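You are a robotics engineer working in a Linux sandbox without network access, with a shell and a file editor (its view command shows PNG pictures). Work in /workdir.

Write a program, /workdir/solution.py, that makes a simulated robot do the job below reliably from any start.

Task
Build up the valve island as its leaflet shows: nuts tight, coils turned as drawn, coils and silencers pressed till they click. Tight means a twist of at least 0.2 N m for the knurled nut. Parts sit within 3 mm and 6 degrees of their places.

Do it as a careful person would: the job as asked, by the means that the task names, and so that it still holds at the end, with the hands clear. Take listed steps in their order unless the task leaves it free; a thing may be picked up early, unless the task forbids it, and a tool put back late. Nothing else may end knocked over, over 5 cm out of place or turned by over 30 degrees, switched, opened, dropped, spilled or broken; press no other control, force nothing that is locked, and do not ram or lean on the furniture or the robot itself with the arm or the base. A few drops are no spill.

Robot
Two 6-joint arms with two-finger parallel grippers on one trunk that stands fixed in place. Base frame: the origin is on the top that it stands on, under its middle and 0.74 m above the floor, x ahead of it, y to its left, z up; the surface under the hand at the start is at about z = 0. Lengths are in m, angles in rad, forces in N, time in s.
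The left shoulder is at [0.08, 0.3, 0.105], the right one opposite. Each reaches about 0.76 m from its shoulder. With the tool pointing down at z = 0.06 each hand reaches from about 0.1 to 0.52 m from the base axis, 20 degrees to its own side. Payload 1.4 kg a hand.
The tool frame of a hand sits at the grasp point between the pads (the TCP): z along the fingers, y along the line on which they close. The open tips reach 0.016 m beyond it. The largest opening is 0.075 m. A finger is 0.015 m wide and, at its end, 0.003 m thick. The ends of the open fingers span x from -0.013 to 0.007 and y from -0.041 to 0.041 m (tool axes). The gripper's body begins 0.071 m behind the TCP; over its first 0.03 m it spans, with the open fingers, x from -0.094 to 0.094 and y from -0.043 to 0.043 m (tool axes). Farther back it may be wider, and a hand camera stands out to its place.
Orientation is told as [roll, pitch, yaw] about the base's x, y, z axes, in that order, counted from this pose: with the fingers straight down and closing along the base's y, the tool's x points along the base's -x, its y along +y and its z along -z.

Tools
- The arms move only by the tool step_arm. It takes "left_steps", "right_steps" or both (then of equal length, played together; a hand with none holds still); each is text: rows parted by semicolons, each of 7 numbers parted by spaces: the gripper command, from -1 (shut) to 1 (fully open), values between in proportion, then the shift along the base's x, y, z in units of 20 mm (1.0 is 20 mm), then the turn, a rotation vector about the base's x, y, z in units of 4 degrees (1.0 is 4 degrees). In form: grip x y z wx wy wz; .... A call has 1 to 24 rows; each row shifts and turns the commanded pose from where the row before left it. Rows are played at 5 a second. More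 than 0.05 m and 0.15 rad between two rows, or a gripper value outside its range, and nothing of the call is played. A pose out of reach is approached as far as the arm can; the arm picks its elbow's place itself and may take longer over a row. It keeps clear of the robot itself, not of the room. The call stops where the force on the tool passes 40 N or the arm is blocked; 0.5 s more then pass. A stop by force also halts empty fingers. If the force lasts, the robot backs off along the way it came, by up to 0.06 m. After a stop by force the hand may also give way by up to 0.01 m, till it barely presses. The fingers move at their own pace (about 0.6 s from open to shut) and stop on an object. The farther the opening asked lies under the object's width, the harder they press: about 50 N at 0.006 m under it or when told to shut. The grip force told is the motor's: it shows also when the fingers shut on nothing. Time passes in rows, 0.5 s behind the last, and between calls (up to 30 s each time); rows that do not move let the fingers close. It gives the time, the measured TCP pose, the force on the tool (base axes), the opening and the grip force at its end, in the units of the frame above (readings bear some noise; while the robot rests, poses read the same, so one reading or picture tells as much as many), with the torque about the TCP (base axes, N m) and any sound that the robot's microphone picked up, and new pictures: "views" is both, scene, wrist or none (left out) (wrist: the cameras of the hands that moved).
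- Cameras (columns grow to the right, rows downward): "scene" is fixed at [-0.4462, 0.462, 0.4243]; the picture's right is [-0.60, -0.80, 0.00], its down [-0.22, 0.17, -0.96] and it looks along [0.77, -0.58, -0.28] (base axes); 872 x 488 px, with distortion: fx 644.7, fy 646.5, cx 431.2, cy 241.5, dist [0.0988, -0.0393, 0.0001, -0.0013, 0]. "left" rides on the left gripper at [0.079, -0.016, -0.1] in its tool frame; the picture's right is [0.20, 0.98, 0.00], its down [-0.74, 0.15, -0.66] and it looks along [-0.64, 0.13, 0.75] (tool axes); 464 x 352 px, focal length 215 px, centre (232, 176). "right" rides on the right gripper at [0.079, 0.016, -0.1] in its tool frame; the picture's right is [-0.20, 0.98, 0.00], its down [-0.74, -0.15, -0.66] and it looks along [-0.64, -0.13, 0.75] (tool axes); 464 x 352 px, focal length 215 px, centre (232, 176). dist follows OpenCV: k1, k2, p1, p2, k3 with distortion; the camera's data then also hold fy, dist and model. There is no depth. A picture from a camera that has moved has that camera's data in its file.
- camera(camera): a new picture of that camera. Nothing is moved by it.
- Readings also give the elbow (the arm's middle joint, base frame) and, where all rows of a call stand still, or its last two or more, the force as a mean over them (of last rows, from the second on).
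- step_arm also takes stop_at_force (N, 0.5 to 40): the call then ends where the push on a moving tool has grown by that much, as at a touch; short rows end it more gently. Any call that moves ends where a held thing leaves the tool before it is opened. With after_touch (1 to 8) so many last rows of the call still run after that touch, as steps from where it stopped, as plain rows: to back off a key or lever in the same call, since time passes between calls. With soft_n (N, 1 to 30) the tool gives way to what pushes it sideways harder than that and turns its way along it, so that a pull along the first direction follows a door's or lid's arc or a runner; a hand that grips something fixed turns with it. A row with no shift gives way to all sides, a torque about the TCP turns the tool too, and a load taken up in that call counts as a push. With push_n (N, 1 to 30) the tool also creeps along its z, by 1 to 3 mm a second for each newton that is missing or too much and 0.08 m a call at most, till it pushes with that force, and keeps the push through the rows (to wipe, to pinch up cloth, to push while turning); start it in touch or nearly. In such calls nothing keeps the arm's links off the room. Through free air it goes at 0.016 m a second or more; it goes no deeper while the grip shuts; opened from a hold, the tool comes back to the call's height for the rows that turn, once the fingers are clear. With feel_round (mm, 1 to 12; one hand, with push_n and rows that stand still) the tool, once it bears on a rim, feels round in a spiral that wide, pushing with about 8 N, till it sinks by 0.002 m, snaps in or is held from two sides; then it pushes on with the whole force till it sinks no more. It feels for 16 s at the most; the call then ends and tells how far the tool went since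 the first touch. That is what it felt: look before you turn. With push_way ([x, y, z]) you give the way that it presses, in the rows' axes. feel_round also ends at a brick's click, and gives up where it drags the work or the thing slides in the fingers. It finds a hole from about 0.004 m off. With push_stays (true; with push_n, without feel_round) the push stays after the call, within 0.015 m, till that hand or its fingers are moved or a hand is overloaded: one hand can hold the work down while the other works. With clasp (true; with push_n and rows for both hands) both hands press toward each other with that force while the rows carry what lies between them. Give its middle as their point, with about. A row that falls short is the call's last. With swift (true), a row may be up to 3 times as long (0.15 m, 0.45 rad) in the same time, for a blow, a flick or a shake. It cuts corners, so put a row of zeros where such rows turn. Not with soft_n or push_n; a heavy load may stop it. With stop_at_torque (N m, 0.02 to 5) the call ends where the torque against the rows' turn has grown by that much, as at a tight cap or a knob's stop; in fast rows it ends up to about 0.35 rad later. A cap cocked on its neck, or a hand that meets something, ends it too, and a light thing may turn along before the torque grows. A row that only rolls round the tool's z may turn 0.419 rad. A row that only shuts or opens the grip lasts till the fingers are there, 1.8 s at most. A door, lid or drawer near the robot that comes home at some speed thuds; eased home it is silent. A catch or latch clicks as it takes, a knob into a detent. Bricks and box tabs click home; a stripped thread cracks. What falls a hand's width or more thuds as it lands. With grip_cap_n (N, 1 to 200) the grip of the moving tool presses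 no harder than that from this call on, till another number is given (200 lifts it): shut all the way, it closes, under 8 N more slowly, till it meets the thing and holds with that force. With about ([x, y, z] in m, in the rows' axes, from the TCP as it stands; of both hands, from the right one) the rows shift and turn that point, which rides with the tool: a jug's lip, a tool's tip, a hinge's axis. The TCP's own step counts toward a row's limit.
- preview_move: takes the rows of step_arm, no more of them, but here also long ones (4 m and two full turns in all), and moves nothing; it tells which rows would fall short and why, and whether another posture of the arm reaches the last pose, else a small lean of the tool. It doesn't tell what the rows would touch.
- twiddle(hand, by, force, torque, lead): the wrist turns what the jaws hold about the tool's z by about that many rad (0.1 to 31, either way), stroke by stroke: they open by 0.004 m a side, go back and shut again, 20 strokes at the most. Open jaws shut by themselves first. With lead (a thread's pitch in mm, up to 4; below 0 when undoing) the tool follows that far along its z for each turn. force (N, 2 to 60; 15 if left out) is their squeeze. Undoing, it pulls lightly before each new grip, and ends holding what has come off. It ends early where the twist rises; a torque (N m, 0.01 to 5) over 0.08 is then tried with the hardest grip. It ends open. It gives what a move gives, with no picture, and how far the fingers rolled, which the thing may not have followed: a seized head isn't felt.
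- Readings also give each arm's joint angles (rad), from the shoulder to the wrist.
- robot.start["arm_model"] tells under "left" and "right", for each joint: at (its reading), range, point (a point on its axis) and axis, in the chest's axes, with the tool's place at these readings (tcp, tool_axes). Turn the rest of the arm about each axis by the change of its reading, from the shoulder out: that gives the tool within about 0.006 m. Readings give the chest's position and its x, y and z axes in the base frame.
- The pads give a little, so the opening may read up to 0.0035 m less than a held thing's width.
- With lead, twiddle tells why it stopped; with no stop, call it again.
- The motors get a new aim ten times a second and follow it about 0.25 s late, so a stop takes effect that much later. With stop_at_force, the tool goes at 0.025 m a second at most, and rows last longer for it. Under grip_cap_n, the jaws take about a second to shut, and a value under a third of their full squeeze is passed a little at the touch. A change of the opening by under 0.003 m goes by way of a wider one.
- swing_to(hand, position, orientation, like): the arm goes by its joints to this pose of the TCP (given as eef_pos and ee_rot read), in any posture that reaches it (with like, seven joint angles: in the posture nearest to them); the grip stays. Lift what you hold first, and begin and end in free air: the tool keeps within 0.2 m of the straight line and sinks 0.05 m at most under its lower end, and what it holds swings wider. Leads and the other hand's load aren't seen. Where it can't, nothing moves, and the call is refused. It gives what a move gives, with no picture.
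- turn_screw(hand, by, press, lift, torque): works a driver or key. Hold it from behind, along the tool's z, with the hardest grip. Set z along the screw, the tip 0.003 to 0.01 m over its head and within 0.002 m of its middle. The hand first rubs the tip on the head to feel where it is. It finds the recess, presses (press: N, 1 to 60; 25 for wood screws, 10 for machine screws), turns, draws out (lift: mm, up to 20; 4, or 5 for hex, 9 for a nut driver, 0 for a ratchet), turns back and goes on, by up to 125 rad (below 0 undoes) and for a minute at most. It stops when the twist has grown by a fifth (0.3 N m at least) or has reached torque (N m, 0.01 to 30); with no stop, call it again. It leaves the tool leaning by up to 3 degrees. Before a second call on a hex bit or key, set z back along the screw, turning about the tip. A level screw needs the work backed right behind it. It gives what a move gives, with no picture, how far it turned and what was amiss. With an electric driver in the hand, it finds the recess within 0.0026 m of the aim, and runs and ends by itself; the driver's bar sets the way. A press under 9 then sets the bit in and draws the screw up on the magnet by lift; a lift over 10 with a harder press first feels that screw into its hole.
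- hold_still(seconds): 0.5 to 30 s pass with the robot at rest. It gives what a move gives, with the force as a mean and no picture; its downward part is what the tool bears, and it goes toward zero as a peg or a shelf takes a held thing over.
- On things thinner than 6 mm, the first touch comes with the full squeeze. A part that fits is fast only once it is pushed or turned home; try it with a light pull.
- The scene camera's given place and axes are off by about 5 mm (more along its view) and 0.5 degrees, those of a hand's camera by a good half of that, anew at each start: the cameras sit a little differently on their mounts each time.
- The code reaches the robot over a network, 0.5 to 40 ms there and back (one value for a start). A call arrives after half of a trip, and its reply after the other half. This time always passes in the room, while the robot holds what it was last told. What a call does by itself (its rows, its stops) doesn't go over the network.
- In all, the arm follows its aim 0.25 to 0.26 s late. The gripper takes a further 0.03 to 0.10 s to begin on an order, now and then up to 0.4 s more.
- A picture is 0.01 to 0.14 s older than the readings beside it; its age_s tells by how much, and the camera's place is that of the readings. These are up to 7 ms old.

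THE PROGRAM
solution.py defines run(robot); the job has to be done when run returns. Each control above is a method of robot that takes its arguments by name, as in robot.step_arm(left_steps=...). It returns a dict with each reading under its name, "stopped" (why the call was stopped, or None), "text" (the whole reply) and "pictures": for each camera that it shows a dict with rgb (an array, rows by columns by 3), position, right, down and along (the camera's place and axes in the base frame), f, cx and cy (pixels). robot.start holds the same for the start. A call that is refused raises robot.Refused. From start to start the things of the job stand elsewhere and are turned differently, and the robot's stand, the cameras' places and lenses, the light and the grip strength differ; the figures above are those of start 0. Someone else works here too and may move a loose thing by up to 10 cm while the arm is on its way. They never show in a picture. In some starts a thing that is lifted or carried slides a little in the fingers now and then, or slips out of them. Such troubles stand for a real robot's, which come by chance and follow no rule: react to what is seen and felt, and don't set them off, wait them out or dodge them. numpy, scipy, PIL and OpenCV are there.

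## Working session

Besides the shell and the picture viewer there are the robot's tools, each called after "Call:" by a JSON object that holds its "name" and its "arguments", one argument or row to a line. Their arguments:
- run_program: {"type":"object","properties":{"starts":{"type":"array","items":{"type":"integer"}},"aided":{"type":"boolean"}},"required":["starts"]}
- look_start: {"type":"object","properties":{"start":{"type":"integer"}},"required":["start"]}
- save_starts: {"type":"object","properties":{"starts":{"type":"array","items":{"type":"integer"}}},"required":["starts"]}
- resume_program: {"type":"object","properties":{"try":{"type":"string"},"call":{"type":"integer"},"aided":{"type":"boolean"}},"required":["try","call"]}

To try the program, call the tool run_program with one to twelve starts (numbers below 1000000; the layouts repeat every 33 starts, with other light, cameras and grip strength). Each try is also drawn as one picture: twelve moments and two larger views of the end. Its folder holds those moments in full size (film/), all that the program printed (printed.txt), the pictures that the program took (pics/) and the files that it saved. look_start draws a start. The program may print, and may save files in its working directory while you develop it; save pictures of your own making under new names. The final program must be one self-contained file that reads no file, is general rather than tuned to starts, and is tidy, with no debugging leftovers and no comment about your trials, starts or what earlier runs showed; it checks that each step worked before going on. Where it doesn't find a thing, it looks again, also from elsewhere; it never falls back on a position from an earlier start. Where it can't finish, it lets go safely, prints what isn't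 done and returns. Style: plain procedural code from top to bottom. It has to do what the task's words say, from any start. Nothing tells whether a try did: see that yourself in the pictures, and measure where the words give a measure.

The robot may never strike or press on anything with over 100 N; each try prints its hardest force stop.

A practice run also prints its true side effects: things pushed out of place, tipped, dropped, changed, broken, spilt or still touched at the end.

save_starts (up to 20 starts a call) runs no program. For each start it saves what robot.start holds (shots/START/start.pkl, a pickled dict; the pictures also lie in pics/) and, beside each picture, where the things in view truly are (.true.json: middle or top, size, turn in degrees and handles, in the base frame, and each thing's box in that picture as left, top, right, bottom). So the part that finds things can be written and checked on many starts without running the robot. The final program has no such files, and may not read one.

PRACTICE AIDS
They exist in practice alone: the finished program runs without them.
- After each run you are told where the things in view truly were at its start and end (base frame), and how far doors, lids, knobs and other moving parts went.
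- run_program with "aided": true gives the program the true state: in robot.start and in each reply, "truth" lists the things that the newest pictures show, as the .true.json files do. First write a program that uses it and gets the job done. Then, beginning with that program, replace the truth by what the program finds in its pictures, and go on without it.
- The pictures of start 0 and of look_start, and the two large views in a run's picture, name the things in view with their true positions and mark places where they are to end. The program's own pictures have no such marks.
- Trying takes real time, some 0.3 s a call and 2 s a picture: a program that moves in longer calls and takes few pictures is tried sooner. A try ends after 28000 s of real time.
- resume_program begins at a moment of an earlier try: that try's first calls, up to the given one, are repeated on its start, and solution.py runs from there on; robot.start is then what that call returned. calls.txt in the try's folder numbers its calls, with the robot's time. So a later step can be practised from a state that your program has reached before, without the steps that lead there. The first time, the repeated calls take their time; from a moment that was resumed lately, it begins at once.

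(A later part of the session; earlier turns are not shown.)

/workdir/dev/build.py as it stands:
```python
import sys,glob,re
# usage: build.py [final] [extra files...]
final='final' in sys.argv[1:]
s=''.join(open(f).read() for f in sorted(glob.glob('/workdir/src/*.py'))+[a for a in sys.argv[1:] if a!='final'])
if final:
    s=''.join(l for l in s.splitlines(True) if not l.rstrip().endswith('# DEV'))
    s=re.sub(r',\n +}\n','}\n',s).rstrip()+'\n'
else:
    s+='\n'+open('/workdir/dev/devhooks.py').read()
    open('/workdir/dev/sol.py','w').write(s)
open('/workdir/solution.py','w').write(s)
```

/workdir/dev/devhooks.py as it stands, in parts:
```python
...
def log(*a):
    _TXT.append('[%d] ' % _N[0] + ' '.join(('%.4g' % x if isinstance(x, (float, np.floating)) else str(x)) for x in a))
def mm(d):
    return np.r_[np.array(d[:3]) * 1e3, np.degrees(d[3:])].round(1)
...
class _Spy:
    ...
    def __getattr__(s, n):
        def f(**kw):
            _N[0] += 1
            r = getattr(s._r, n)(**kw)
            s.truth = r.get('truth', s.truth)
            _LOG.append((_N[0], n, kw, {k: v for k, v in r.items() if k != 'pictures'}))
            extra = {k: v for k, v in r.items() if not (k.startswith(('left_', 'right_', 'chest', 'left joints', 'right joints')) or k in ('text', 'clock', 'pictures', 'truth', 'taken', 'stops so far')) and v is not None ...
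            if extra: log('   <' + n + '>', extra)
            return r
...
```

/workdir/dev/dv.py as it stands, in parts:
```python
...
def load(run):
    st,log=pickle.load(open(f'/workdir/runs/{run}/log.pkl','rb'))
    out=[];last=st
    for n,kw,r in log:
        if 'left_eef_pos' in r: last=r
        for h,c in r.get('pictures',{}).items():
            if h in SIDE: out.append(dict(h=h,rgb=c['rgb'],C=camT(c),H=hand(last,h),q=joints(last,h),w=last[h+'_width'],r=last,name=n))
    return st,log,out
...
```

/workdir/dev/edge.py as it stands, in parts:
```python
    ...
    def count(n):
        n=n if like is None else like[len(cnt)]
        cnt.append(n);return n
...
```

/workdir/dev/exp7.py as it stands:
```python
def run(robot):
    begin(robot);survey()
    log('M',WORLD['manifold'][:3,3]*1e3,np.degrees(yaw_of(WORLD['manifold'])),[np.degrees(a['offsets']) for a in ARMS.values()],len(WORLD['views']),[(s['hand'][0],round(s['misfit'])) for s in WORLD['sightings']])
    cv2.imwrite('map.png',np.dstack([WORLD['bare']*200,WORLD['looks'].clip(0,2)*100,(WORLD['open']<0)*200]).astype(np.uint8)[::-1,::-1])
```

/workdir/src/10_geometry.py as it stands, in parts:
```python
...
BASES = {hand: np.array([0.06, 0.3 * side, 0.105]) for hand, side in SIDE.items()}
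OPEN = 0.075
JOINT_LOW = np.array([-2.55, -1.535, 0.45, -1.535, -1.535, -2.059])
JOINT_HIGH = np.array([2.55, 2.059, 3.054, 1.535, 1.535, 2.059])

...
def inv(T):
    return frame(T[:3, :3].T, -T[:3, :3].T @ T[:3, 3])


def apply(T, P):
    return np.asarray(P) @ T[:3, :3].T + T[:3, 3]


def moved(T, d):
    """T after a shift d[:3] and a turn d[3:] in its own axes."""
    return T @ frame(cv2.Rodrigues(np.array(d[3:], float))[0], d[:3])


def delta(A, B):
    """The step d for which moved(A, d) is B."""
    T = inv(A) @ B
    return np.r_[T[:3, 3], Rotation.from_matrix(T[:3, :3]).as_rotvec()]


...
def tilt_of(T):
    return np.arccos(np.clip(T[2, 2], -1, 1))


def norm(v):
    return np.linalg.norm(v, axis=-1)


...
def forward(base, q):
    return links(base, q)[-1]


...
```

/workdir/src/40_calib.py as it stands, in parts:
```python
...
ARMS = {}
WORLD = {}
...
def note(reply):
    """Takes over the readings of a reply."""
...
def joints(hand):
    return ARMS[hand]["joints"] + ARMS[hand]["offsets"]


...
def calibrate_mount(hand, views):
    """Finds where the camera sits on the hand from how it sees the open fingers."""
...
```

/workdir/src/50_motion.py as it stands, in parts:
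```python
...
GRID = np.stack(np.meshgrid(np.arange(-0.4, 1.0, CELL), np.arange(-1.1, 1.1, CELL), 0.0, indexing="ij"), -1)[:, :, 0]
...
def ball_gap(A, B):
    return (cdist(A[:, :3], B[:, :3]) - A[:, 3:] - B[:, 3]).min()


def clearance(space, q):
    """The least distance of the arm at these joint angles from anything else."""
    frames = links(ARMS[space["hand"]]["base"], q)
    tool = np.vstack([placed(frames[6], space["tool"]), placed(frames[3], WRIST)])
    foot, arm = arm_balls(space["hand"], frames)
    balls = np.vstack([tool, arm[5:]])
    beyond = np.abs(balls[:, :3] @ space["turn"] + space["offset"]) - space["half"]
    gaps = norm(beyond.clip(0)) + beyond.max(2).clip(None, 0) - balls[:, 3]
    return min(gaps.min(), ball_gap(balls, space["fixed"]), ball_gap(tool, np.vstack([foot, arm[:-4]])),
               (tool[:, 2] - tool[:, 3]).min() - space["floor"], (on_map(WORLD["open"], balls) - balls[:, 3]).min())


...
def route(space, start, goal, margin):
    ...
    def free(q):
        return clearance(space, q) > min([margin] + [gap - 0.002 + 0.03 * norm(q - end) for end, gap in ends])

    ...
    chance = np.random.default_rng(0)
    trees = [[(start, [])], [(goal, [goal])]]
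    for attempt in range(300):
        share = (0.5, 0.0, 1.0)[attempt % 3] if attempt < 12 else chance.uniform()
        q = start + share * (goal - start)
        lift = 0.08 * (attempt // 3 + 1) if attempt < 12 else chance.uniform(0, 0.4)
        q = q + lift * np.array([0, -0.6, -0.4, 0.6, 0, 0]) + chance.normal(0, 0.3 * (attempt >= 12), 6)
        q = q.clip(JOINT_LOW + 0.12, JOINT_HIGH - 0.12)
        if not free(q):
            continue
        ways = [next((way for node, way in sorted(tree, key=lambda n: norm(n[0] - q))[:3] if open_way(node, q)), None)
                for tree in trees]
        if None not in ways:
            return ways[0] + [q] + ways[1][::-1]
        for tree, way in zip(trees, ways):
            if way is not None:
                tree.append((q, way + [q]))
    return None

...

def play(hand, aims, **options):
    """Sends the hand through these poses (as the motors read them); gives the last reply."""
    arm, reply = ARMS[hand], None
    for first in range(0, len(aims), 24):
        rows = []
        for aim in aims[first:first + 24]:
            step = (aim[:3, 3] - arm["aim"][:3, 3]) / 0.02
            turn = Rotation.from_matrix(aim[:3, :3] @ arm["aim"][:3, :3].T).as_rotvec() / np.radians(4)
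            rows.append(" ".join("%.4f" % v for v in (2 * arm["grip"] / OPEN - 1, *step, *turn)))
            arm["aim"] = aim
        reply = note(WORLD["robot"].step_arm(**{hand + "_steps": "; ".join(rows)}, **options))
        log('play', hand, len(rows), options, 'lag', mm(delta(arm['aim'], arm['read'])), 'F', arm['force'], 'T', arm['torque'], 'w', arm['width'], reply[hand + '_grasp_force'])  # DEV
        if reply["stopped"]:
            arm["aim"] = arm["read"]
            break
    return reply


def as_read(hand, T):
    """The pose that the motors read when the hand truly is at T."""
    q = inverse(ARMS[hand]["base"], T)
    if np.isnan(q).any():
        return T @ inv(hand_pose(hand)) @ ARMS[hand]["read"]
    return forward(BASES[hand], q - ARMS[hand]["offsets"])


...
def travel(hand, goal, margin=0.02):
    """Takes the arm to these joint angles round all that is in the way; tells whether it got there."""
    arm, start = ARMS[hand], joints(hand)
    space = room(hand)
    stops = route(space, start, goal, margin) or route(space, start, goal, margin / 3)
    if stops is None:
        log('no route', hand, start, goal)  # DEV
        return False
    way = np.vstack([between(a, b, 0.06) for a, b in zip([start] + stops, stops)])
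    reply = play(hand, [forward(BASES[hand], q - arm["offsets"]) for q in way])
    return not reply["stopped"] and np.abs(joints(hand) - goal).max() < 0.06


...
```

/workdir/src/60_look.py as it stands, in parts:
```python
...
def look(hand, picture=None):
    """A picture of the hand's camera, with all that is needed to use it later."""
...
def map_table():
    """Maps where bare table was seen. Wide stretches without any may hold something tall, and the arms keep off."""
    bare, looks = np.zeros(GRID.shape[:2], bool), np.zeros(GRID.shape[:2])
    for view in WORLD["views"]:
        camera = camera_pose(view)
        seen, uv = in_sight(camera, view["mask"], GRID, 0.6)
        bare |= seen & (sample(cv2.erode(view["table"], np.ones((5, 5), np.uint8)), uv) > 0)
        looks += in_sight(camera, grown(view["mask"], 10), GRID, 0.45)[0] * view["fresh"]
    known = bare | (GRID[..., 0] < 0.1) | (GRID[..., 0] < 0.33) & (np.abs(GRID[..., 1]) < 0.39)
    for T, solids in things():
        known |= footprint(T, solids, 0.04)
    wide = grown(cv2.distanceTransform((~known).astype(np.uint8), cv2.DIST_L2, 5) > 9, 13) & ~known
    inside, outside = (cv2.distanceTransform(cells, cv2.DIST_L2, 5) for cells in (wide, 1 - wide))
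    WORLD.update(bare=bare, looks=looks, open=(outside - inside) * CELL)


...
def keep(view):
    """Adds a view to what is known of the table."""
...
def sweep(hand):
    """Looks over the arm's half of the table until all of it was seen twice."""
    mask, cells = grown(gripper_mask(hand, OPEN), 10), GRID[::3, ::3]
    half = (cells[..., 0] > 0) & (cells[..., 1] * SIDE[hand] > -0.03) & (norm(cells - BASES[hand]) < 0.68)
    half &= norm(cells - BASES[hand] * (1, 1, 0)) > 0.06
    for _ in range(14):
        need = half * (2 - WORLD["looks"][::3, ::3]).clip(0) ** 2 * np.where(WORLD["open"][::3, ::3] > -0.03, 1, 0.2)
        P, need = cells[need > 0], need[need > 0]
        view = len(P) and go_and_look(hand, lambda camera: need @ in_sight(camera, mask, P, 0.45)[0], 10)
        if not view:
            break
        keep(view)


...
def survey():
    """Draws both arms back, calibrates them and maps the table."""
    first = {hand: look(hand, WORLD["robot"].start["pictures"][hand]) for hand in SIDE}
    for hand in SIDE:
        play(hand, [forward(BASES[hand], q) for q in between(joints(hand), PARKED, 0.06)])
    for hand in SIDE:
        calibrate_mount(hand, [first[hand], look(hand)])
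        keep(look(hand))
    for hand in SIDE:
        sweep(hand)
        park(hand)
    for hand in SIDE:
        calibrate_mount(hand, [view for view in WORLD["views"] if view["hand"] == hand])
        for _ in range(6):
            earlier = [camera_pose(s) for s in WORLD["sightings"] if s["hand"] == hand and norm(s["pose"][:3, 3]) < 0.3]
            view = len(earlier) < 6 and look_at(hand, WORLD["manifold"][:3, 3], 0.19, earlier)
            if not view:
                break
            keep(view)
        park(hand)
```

View /tmp/m.jpg

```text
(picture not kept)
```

```bash
cd /workdir && python3 - <<'E'
import pickle,numpy as np
st,L,A,W,S=pickle.load(open('runs/010_start6/log.pkl','rb'))
print([k for k in st if 'hard' in k])
for n,name,kw,r in L:
    if name=='step_arm':
        h='left' if 'left_steps' in kw else 'right'
        print(n,h,kw[h+'_steps'].count(';')+1,r[h+'_joint angles'],r[h+'_eef_pos'],[v[:150] for k,v in r.items() if 'hardest' in k or 'reach' in k])
E
```

```text
[]
1 left 16 [0.003, -0.398, 0.0, 1.747, 1.4, 1.573, 0.0] [0.2547, 0.2996, 0.2216] []
2 right 16 [-0.002, -0.4, 0.0, 1.752, 1.401, 1.567, -0.003] [0.2538, -0.2999, 0.2206] []
7 left 21 [0.555, -0.658, 0.0, 2.196, 1.194, 1.297, 1.958] [0.1903, 0.1202, 0.1838] []
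9 left 17 [0.278, 0.021, 0.0, 1.616, 1.22, 1.733, 1.785] [0.3941, 0.1882, 0.1798] []
11 left 20 [-0.033, 0.442, 0.0, 1.269, 0.993, 1.328, -0.044] [0.5051, 0.2766, 0.1371] []
13 left 24 [0.564, -0.307, 0.0, 1.967, 1.286, 1.356, -1.543] [0.2635, 0.18, 0.1532] []
14 left 2 [0.614, -0.365, 0.0, 2.019, 1.316, 1.361, -1.67] [0.2454, 0.1791, 0.1491] []
16 left 24 [0.148, -0.159, 0.0, 1.806, 1.089, 1.658, 0.908] [0.3515, 0.2364, 0.1727] []
17 left 8 [-0.002, -0.089, 0.0, 1.726, 1.025, 1.763, 1.768] [0.4261, 0.2905, 0.1974] []
19 left 24 [-0.005, -0.4, 0.0, 1.545, 0.93, 2.018, 1.11] [0.3772, 0.338, 0.37] []
20 left 24 [-0.52, -1.079, 0.0, 1.559, 1.349, 1.943, 1.025] [0.1137, 0.36, 0.3906] []
21 left 24 [-0.883, -1.251, 0.0, 1.63, 1.333, 1.885, 0.775] [0.0677, 0.3439, 0.3727] ["row 10 (row 10: the arm would meet the robot's body; short by 0.002 m and 0.07 rad)", '39 N']
22 left 24 [-1.442, -0.686, 0.0, 0.86, 1.232, 1.295, 0.133] [0.1198, 0.3652, 0.556] ['39 N']
23 left 24 [-1.911, -0.873, 0.0, 1.485, 1.323, 2.002, 0.37] [-0.0292, 0.3865, 0.3891] ['39 N']
24 left 24 [-1.84, -0.07, 0.0, 1.752, 1.033, 1.504, 0.14] [-0.0064, 0.6045, 0.1643] ['39 N']
26 left 10 [-1.888, 0.398, 0.0, 1.41, 1.052, 1.482, 0.347] [-0.0368, 0.6902, 0.1088] ['39 N']
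28 left 24 [-1.946, -0.435, 0.0, 1.662, 1.251, 1.688, 0.274] [-0.0328, 0.5148, 0.2684] ['39 N']
29 left 24 [-1.653, -0.838, 0.0, 1.531, 1.325, 1.758, 0.408] [0.0355, 0.4323, 0.3681] ['row 9 (row 9: joint 4 at its end (1 is at the shoulder); short by 0.019 m and 0.07 rad)', '39 N']
30 left 24 [-1.328, -0.794, 0.0, 1.381, 1.52, 1.806, 0.482] [0.0664, 0.406, 0.3707] ['row 5 (row 5: joint 4 at its end (1 is at the shoulder); short by 0.01 m and 0.07 rad)', '39 N']
31 left 7 [-2.093, -0.833, 0.0, 1.47, 1.491, 1.18, -0.028] [0.0677, 0.4113, 0.3573] ['row 2 (row 2: joint 4 at its end (1 is at the shoulder); short by 0.004 m and 0.017 rad)', '39 N']
```

```bash
cd /workdir && python3 - <<'E'
import pickle,numpy as np
st,L,A,W,S=pickle.load(open('runs/010_start6/log.pkl','rb'))
for n,name,kw,r in L:
    if n in (20,21,22,28,29,30,31): print(n,r['clock'],r['stopped'],r['text'].split('chest axes')[1].split('\n',1)[-1][:500])
E
grep -E '^\[(19|2[0-3])\] play' runs/010_start6/log.txt | sed 's/  */ /g' | cut -c1-100
```

```text
20 50.2 None : [[1.0, 0.0, 0.0], [0.0, 1.0, 0.0], [0.0, 0.0, 1.0]]
21 52.5 stopped in row 10 (left hand): the arm was blocked (forearm on the robot's body); the commanded pose is now the measured one hardest press of base, trunk or arm so far: 39 N
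stops so far: 1
stopped in row 10 (left hand): the arm was blocked (forearm on the robot's body); the commanded pose is now the measured one
22 58.0 None hardest press of base, trunk or arm so far: 39 N
stops so far: 1
28 77.8 None hardest press of base, trunk or arm so far: 39 N
stops so far: 1
29 80.2 None hardest press of base, trunk or arm so far: 39 N
stops so far: 1
30 81.7 None hardest press of base, trunk or arm so far: 39 N
stops so far: 1
31 82.8 None hardest press of base, trunk or arm so far: 39 N
stops so far: 1
[19] play left 24 {} lag [-1.1 -0.2 -1. 0.1 0.1 -0. ] F [-1.8 1. -3.7] T [ 0.01 0.01 -0.08] w 0.0749
[20] play left 24 {} lag [ 4.9 0.8 -0.5 0.2 -0.9 0. ] F [-0.6 1.6 2.2] T [ 0.06 -0.03 0.02] w 0.0749
[21] play left 24 {} lag [-16.3 -26.2 44.5 -20.8 -7.4 58.1] F [-0.9 0.5 0.7] T [-0.01 0.03 -0.04] w 
[22] play left 24 {} lag [ 0.7 -0.7 0.4 0.2 0. -0.1] F [ 1. 0.1 -3.5] T [ 0.02 -0.03 -0.04] w 0.0749
[23] play left 24 {} lag [-0.8 1.8 0. 0.3 0.2 0.1] F [ 1.1 -0.5 0.6] T [-0.09 -0.02 -0.04] w 0.0749 
```

```bash
cd /workdir && python3 - <<'E'
p='src/10_geometry.py';s=open(p).read()
s=s.replace('JOINT_LOW = np.array([-2.55, -1.535, 0.45,','JOINT_LOW = np.array([-2.2, -0.85, 0.45,').replace('JOINT_HIGH = np.array([2.55,','JOINT_HIGH = np.array([2.2,')
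open(p,'w').write(s)
p='src/50_motion.py';s=open(p).read()
s=s.replace('''    return min(gaps.min(), ball_gap(balls, space["fixed"]), ball_gap(tool, np.vstack([foot, arm[:-4]])),
''','''    wrist_ahead = apply(inv(frames[0]), frames[4][:3, 3])[0] - 0.06
    return min(gaps.min(), ball_gap(balls, space["fixed"]), ball_gap(tool, np.vstack([foot, arm[:-4]])), wrist_ahead,
''')
s=s.replace('''        if not free(q):
            continue
''','''        if not free(q) or tilt_of(forward(BASES["left"], q)) > 1.0:
            continue
''')
a=s.index('def play(');b=s.index('def as_read')
s=s[:a]+'''def play(hand, aims, **options):
    """Sends the hand through these poses (as the motors read them); tells whether it ran to their end."""
    arm, path = ARMS[hand], [ARMS[hand]["aim"]]
    for aim in aims:
        last, d = path[-1], delta(path[-1], aim)
        n = int(max(norm(d[:3]) / 0.045, norm(d[3:]) / 0.145)) + 1
        path += [moved(last, d * k / n) for k in range(1, n)] + [aim]
    for first in range(1, len(path), 24):
        rows = []
        for aim in path[first:first + 24]:
            step = (aim[:3, 3] - arm["aim"][:3, 3]) / 0.02
            turn = Rotation.from_matrix(aim[:3, :3] @ arm["aim"][:3, :3].T).as_rotvec() / np.radians(4)
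            rows.append(" ".join("%.4f" % v for v in (2 * arm["grip"] / OPEN - 1, *step, *turn)))
            arm["aim"] = aim
        reply = note(WORLD["robot"].step_arm(**{hand + "_steps": "; ".join(rows)}, **options))
        WORLD["heard"] += str(reply.get("heard") or "")
        log('play', hand, len(rows), options, 'lag', mm(delta(arm['aim'], arm['read'])), 'F', arm['force'], 'T', arm['torque'], 'w', arm['width'], reply[hand + '_grasp_force'])  # DEV
        lag = norm(delta(arm["aim"], arm["read"]) * (1, 1, 1, 0.1, 0.1, 0.1))
        if reply["stopped"] or lag > (0.01 if "out of reach" in reply["text"] else 0.04):
            arm["aim"] = arm["read"]
            return False
    return True


'''+s[b:]
s=s.replace('''    reply = play(hand, [forward(BASES[hand], q - arm["offsets"]) for q in way])
    return not reply["stopped"] and np.abs(joints(hand) - goal).max() < 0.06''','''    return play(hand, [forward(BASES[hand], q - arm["offsets"]) for q in way])''')
open(p,'w').write(s)
p='src/60_look.py';s=open(p).read()
s=s.replace('known = bare | (GRID[..., 0] < 0.1) | (GRID[..., 0] < 0.33) & (np.abs(GRID[..., 1]) < 0.39)','known = bare | (GRID[..., 0] < 0.33) & (np.abs(GRID[..., 1]) < 0.39) | (norm(np.abs(GRID) - (0, 0.3, 0)) < 0.16)')
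s=s.replace('''        need = half * (2 - WORLD["looks"][::3, ::3]).clip(0) ** 2 * np.where(WORLD["open"][::3, ::3] > -0.03, 1, 0.2)
''','''        looks, inside = WORLD["looks"][::3, ::3], WORLD["open"][::3, ::3]
        need = half * ((looks == 0) * (inside > -0.06) + (inside > 0.01) * (2 - looks).clip(0) ** 2)
''')
s=s.replace('''        calibrate_mount(hand, [first[hand], look(hand)])
        keep(look(hand))
''','''        view = look(hand)
        calibrate_mount(hand, [first[hand], view])
        keep(look(hand, view))
''')
open(p,'w').write(s)
p='dev/devhooks.py';s=open(p).read()
s=s.replace("'right joints'))","'right joints', 'stopped in'))")
open(p,'w').write(s)
E
python3 dev/build.py dev/exp7.py
```

```text
(no output)
```

Call:
{"name": "run_program", "arguments": {
  "starts": [6,7,8,13,16],
  "aided": true
}}

```text
start 6: the program ran to its end; ended at 181 s after 93 calls; force stops 0; side effects: none; picture: runs/011_start6/film.png
truly, at the start (base frame, m): blue valve middle [0.557, 0.264, 0.026], turned 59.0 degrees; yellow valve middle [0.694, 0.212, 0.026], turned 63.0 degrees; red valve middle [0.385, 0.187, 0.026], turned -92.0 degrees; knurled nut middle [0.272, -0.036, 0.008], turned 67.0 degrees; solenoid coil middle [0.115, -0.009, 0.013], turned -41.0 degrees; knurled nut middle [0.473, 0.197, 0.008], turned -52.0 degrees; solenoid coil middle [0.26, 0.111, 0.013], turned -21.0 degrees; knurled nut middle [0.302, 0.176, 0.008], turned 160.0 degrees; solenoid coil middle [0.241, 0.041, 0.013], turned 142.0 degrees; silencer middle [0.574, -0.034, 0.022], turned -147.0 degrees; silencer middle [0.514, -0.066, 0.022], turned 125.0 degrees; leaflet middle [0.645, -0.267, 0.076], turned 168.0 degrees; silencer stand middle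 [0.655, -0.015, 0.009], turned 180.0 degrees
truly, at the end (base frame, m): blue valve middle [0.557, 0.264, 0.026], turned 59.0 degrees; yellow valve middle [0.694, 0.212, 0.026], turned 63.0 degrees; red valve middle [0.385, 0.187, 0.026], turned -92.0 degrees; knurled nut middle [0.272, -0.036, 0.008], turned 67.0 degrees; solenoid coil middle [0.115, -0.009, 0.013], turned -41.0 degrees; knurled nut middle [0.473, 0.197, 0.008], turned -52.0 degrees; solenoid coil middle [0.26, 0.111, 0.013], turned -21.0 degrees; knurled nut middle [0.302, 0.176, 0.008], turned 160.0 degrees; solenoid coil middle [0.241, 0.041, 0.013], turned 142.0 degrees; silencer middle [0.574, -0.034, 0.022], turned -147.0 degrees; silencer middle [0.514, -0.066, 0.022], turned 125.0 degrees; leaflet middle [0.648, -0.272, 0.076], turned 169.0 degrees

start 7: the program ran to its end; ended at 221 s after 94 calls; force stops 0; side effects: none; picture: runs/011_start7/film.png
truly, at the start (base frame, m): blue valve middle [0.067, 0.464, 0.026], turned 38.0 degrees; yellow valve middle [0.284, 0.641, 0.026], turned 4.0 degrees; red valve middle [0.388, 0.285, 0.026], turned 19.0 degrees; knurled nut middle [0.39, 0.189, 0.008], turned 46.0 degrees; solenoid coil middle [0.377, -0.047, 0.013], turned -67.0 degrees; knurled nut middle [0.238, -0.142, 0.008], turned 114.0 degrees; solenoid coil middle [0.375, 0.064, 0.013], turned -73.0 degrees; knurled nut middle [0.183, -0.097, 0.008], turned -51.0 degrees; solenoid coil middle [0.08, 0.087, 0.013], turned 30.0 degrees; silencer middle [0.158, 0.366, 0.022], turned 108.0 degrees; silencer middle [0.292, 0.382, 0.022], turned 38.0 degrees; leaflet middle [0.552, 0.288, 0.133], turned -93.0 degrees; silencer stand middle [0.315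, 0.455, 0.009], turned -90.0 degrees
truly, at the end (base frame, m): blue valve middle [0.067, 0.464, 0.026], turned 38.0 degrees; yellow valve middle [0.284, 0.641, 0.026], turned 4.0 degrees; red valve middle [0.388, 0.285, 0.026], turned 19.0 degrees; knurled nut middle [0.39, 0.189, 0.008], turned 46.0 degrees; solenoid coil middle [0.377, -0.047, 0.013], turned -67.0 degrees; knurled nut middle [0.238, -0.142, 0.008], turned 114.0 degrees; solenoid coil middle [0.375, 0.064, 0.013], turned -73.0 degrees; solenoid coil middle [0.08, 0.087, 0.013], turned 30.0 degrees; silencer middle [0.158, 0.366, 0.022], turned 108.0 degrees; silencer middle [0.292, 0.382, 0.022], turned 38.0 degrees; silencer stand middle [0.315, 0.455, 0.009], turned -90.0 degrees; leaflet middle [0.552, 0.288, 0.133], turned -93.0 degrees

start 8: the program ran to its end; ended at 217 s after 97 calls; force stops 0; side effects: none; picture: runs/011_start8/film.png
truly, at the start (base frame, m): blue valve middle [0.158, 0.617, 0.026], turned 59.0 degrees; yellow valve middle [0.282, 0.649, 0.026], turned 160.0 degrees; red valve middle [0.139, 0.531, 0.026], turned -102.0 degrees; knurled nut middle [0.244, -0.041, 0.008], turned -102.0 degrees; solenoid coil middle [0.114, 0.184, 0.013], turned 136.0 degrees; knurled nut middle [0.244, -0.092, 0.008], turned -64.0 degrees; solenoid coil middle [0.178, -0.085, 0.013], turned -83.0 degrees; knurled nut middle [0.364, 0.3, 0.008], turned -144.0 degrees; solenoid coil middle [0.316, -0.035, 0.013], turned 130.0 degrees; silencer middle [0.123, 0.345, 0.022], turned -140.0 degrees; silencer middle [0.19, 0.388, 0.022], turned -92.0 degrees; leaflet middle [0.586, 0.319, 0.133], turned -103.0 degrees; silencer stand middle [0.365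, 0.505, 0.009], turned -90.0 degrees
truly, at the end (base frame, m): blue valve middle [0.158, 0.617, 0.026], turned 59.0 degrees; yellow valve middle [0.282, 0.649, 0.026], turned 160.0 degrees; red valve middle [0.139, 0.531, 0.026], turned -102.0 degrees; knurled nut middle [0.244, -0.041, 0.008], turned -102.0 degrees; solenoid coil middle [0.114, 0.184, 0.013], turned 136.0 degrees; solenoid coil middle [0.178, -0.085, 0.013], turned -83.0 degrees; knurled nut middle [0.364, 0.3, 0.008], turned -144.0 degrees; solenoid coil middle [0.316, -0.035, 0.013], turned 130.0 degrees; silencer middle [0.123, 0.345, 0.022], turned -140.0 degrees; silencer middle [0.19, 0.388, 0.022], turned -92.0 degrees; silencer stand middle [0.365, 0.505, 0.009], turned -90.0 degrees; leaflet middle [0.586, 0.319, 0.133], turned -103.0 degrees

start 13: the program ran to its end; ended at 194 s after 93 calls; force stops 0; side effects: none; picture: runs/011_start13/film.png
truly, at the start (base frame, m): blue valve middle [0.501, 0.189, 0.026], turned 66.0 degrees; yellow valve middle [0.237, 0.223, 0.026], turned -83.0 degrees; red valve middle [0.232, 0.092, 0.026], turned 136.0 degrees; knurled nut middle [0.196, -0.182, 0.008], turned 101.0 degrees; solenoid coil middle [0.396, -0.142, 0.013], turned -73.0 degrees; solenoid coil middle [0.3, -0.56, 0.013], turned 2.0 degrees; knurled nut middle [0.137, -0.09, 0.008], turned -180.0 degrees; solenoid coil middle [0.332, -0.415, 0.013], turned 177.0 degrees; silencer middle [0.133, -0.166, 0.022], turned -162.0 degrees; silencer middle [0.446, -0.031, 0.022], turned 48.0 degrees; leaflet middle [0.594, -0.187, 0.133], turned -91.0 degrees; silencer stand middle [0.365, 0.105, 0.009], turned -90.0 degrees; notebook middle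 [0.64, 0.35, 0.007], turned -82.0 degrees
truly, at the end (base frame, m): blue valve middle [0.501, 0.189, 0.026], turned 66.0 degrees; yellow valve middle [0.237, 0.223, 0.026], turned -83.0 degrees; knurled nut middle [0.196, -0.182, 0.008], turned 101.0 degrees; solenoid coil middle [0.396, -0.142, 0.013], turned -73.0 degrees; knurled nut middle [0.173, -0.485, 0.008], turned 60.0 degrees; solenoid coil middle [0.3, -0.56, 0.013], turned 2.0 degrees; knurled nut middle [0.137, -0.09, 0.008], turned -180.0 degrees; solenoid coil middle [0.332, -0.415, 0.013], turned 177.0 degrees; silencer middle [0.133, -0.166, 0.022], turned -162.0 degrees; silencer middle [0.446, -0.031, 0.022], turned 48.0 degrees; silencer stand middle [0.365, 0.105, 0.009], turned -90.0 degrees; leaflet middle [0.594, -0.187, 0.133], turned -91.0 degrees; notebook middle [0.64, 0.35, 0.007], turned -82.0 degrees

start 16: the program ran to its end; ended at 228 s after 96 calls; force stops 0; side effects: none; picture: runs/011_start16/film.png
truly, at the start (base frame, m): blue valve middle [0.089, 0.53, 0.026], turned 133.0 degrees; yellow valve middle [0.301, 0.612, 0.026], turned -109.0 degrees; red valve middle [0.397, 0.304, 0.026], turned 157.0 degrees; knurled nut middle [0.171, 0.08, 0.008], turned -132.0 degrees; solenoid coil middle [0.124, -0.016, 0.013], turned -37.0 degrees; knurled nut middle [0.421, 0.21, 0.008], turned -119.0 degrees; solenoid coil middle [0.305, 0.07, 0.013], turned -65.0 degrees; knurled nut middle [0.347, -0.006, 0.008], turned 104.0 degrees; solenoid coil middle [0.407, 0.047, 0.013], turned 103.0 degrees; silencer middle [0.424, 0.402, 0.022], turned -82.0 degrees; silencer middle [0.259, 0.689, 0.022], turned -118.0 degrees; leaflet middle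 [0.609, 0.292, 0.133], turned -100.0 degrees; silencer stand middle [0.365, 0.505, 0.009], turned -90.0 degrees
truly, at the end (base frame, m): blue valve middle [0.089, 0.53, 0.026], turned 133.0 degrees; yellow valve middle [0.301, 0.612, 0.026], turned -109.0 degrees; red valve middle [0.397, 0.304, 0.026], turned 157.0 degrees; knurled nut middle [0.171, 0.08, 0.008], turned -132.0 degrees; solenoid coil middle [0.124, -0.016, 0.013], turned -37.0 degrees; knurled nut middle [0.421, 0.21, 0.008], turned -119.0 degrees; solenoid coil middle [0.305, 0.07, 0.013], turned -65.0 degrees; knurled nut middle [0.347, -0.006, 0.008], turned 104.0 degrees; solenoid coil middle [0.407, 0.047, 0.013], turned 103.0 degrees; silencer middle [0.424, 0.402, 0.022], turned -82.0 degrees; silencer middle [0.259, 0.689, 0.022], turned -118.0 degrees; silencer stand middle [0.365, 0.505, 0.009], turned -90.0 degrees; leaflet middle [0.609, 0.292, 0.133], turned -100.0 degrees
```

```bash
cd /workdir && ls -la . src dev runs && wc -l src/*
```

```text
.:
total 80
drwxr-xr-x  8 agent agent  4096 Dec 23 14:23 .
drwxr-xr-x 22 root  root   4096 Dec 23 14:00 ..
drwxr-xr-x  2 agent agent  4096 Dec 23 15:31 dev
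drwxr-xr-x  2 agent agent  4096 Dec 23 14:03 pics
drwxr-xr-x 20 agent agent  4096 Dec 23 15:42 runs
drwxr-xr-x 22 agent agent  4096 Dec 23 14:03 shots
-rw-r--r--  1 agent agent 42871 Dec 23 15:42 solution.py
drwxr-xr-x  2 agent agent  4096 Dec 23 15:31 src
drwxr-xr-x  3 agent agent  4096 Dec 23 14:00 start0

dev:
total 191660
drwxr-xr-x 2 agent agent      4096 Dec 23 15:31 .
drwxr-xr-x 8 agent agent      4096 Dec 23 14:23 ..
-rw-r--r-- 1 agent agent       490 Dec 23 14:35 build.py
-rw-r--r-- 1 agent agent 164451645 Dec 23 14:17 c1.pkl
-rw-r--r-- 1 agent agent      3947 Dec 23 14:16 c1.py
-rw-r--r-- 1 agent agent      2118 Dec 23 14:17 c2.py
-rw-r--r-- 1 agent agent      1217 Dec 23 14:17 c3.py
-rw-r--r-- 1 agent agent       713 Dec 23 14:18 c4.py
-rw-r--r-- 1 agent agent      4047 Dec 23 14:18 c5.py
-rw-r--r-- 1 agent agent       863 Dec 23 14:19 c6.py
-rw-r--r-- 1 agent agent      1200 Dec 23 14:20 c7.py
-rw-r--r-- 1 agent agent      8950 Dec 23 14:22 c8.pkl
-rw-r--r-- 1 agent agent      4213 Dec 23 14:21 c8.py
-rw-r--r-- 1 agent agent      2698 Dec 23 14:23 c9.py
-rw-r--r-- 1 agent agent      2959 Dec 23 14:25 c9b.py
-rw-r--r-- 1 agent agent      2213 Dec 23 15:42 devhooks.py
-rw-r--r-- 1 agent agent      2425 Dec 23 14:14 dv.py
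-rw-r--r-- 1 agent agent      5031 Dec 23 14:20 edge.py
-rw-r--r-- 1 agent agent      1456 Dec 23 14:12 exp2.py
-rw-r--r-- 1 agent agent       651 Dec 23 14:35 exp3.py
-rw-r--r-- 1 agent agent      2537 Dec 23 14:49 exp4.py
-rw-r--r-- 1 agent agent      2576 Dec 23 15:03 exp5.py
-rw-r--r-- 1 agent agent       682 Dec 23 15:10 exp6.py
-rw-r--r-- 1 agent agent       392 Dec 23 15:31 exp7.py
-rw-r--r-- 1 agent agent      4813 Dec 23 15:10 expbase.py
-rw-r--r-- 1 agent agent      1166 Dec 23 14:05 head0.py
-rw-r--r-- 1 agent agent      2256 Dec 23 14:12 kin.py
-rw-r--r-- 1 agent agent       793 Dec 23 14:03 mont.py
-rw-r--r-- 1 agent agent      1088 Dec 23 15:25 off.py
-rw-r--r-- 1 agent agent     42871 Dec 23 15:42 sol.py
-rw-r--r-- 1 agent agent    201332 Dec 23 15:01 t1.pkl
-rw-r--r-- 1 agent agent       534 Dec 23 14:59 t1.py
-rw-r--r-- 1 agent agent      1193 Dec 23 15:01 t2.py
-rw-r--r-- 1 agent agent      1369 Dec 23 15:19 t3.py
-rw-r--r-- 1 agent agent      1070 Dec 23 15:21 t4.py
-rw-r--r-- 1 agent agent  31385485 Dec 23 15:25 t5.pkl
-rw-r--r-- 1 agent agent      1027 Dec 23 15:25 t5.py
-rw-r--r-- 1 agent agent      1118 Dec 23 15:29 t6.py
-rw-r--r-- 1 agent agent       745 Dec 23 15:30 t7.py
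-rw-r--r-- 1 agent agent      1184 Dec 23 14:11 t_kin.py

runs:
total 80
drwxr-xr-x 20 agent agent 4096 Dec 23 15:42 .
drwxr-xr-x  8 agent agent 4096 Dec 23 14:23 ..
drwxr-xr-x  3 agent agent 4096 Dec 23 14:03 002_start6
drwxr-xr-x  4 agent agent 4096 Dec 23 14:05 003_start1
drwxr-xr-x  4 agent agent 4096 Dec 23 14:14 004_start0
drwxr-xr-x  4 agent agent 4096 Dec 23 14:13 004_start1
drwxr-xr-x  4 agent agent 4096 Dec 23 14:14 004_start14
drwxr-xr-x  4 agent agent 4096 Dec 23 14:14 004_start9
drwxr-xr-x  4 agent agent 4096 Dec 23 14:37 005_start9
drwxr-xr-x  4 agent agent 4096 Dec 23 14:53 006_start1
drwxr-xr-x  4 agent agent 4096 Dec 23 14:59 007_start9
drwxr-xr-x  4 agent agent 4096 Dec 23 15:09 008_start9
drwxr-xr-x  4 agent agent 4096 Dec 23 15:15 009_start9
drwxr-xr-x  4 agent agent 4096 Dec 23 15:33 010_start0
drwxr-xr-x  4 agent agent 4096 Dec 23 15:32 010_start6
drwxr-xr-x  4 agent agent 4096 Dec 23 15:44 011_start13
drwxr-xr-x  4 agent agent 4096 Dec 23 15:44 011_start16
drwxr-xr-x  4 agent agent 4096 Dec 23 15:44 011_start6
drwxr-xr-x  4 agent agent 4096 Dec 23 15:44 011_start7
drwxr-xr-x  4 agent agent 4096 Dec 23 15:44 011_start8

src:
total 56
drwxr-xr-x 2 agent agent  4096 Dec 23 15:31 .
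drwxr-xr-x 8 agent agent  4096 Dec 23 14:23 ..
-rw-r--r-- 1 agent agent  3600 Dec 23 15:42 10_geometry.py
-rw-r--r-- 1 agent agent  3742 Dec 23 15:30 20_shapes.py
-rw-r--r-- 1 agent agent  6928 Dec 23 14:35 30_fit.py
-rw-r--r-- 1 agent agent  8565 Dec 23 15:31 40_calib.py
-rw-r--r-- 1 agent agent 10261 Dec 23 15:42 50_motion.py
-rw-r--r-- 1 agent agent  7169 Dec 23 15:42 60_look.py
  113 src/10_geometry.py
   80 src/20_shapes.py
  151 src/30_fit.py
  165 src/40_calib.py
  220 src/50_motion.py
  155 src/60_look.py
  884 total
```

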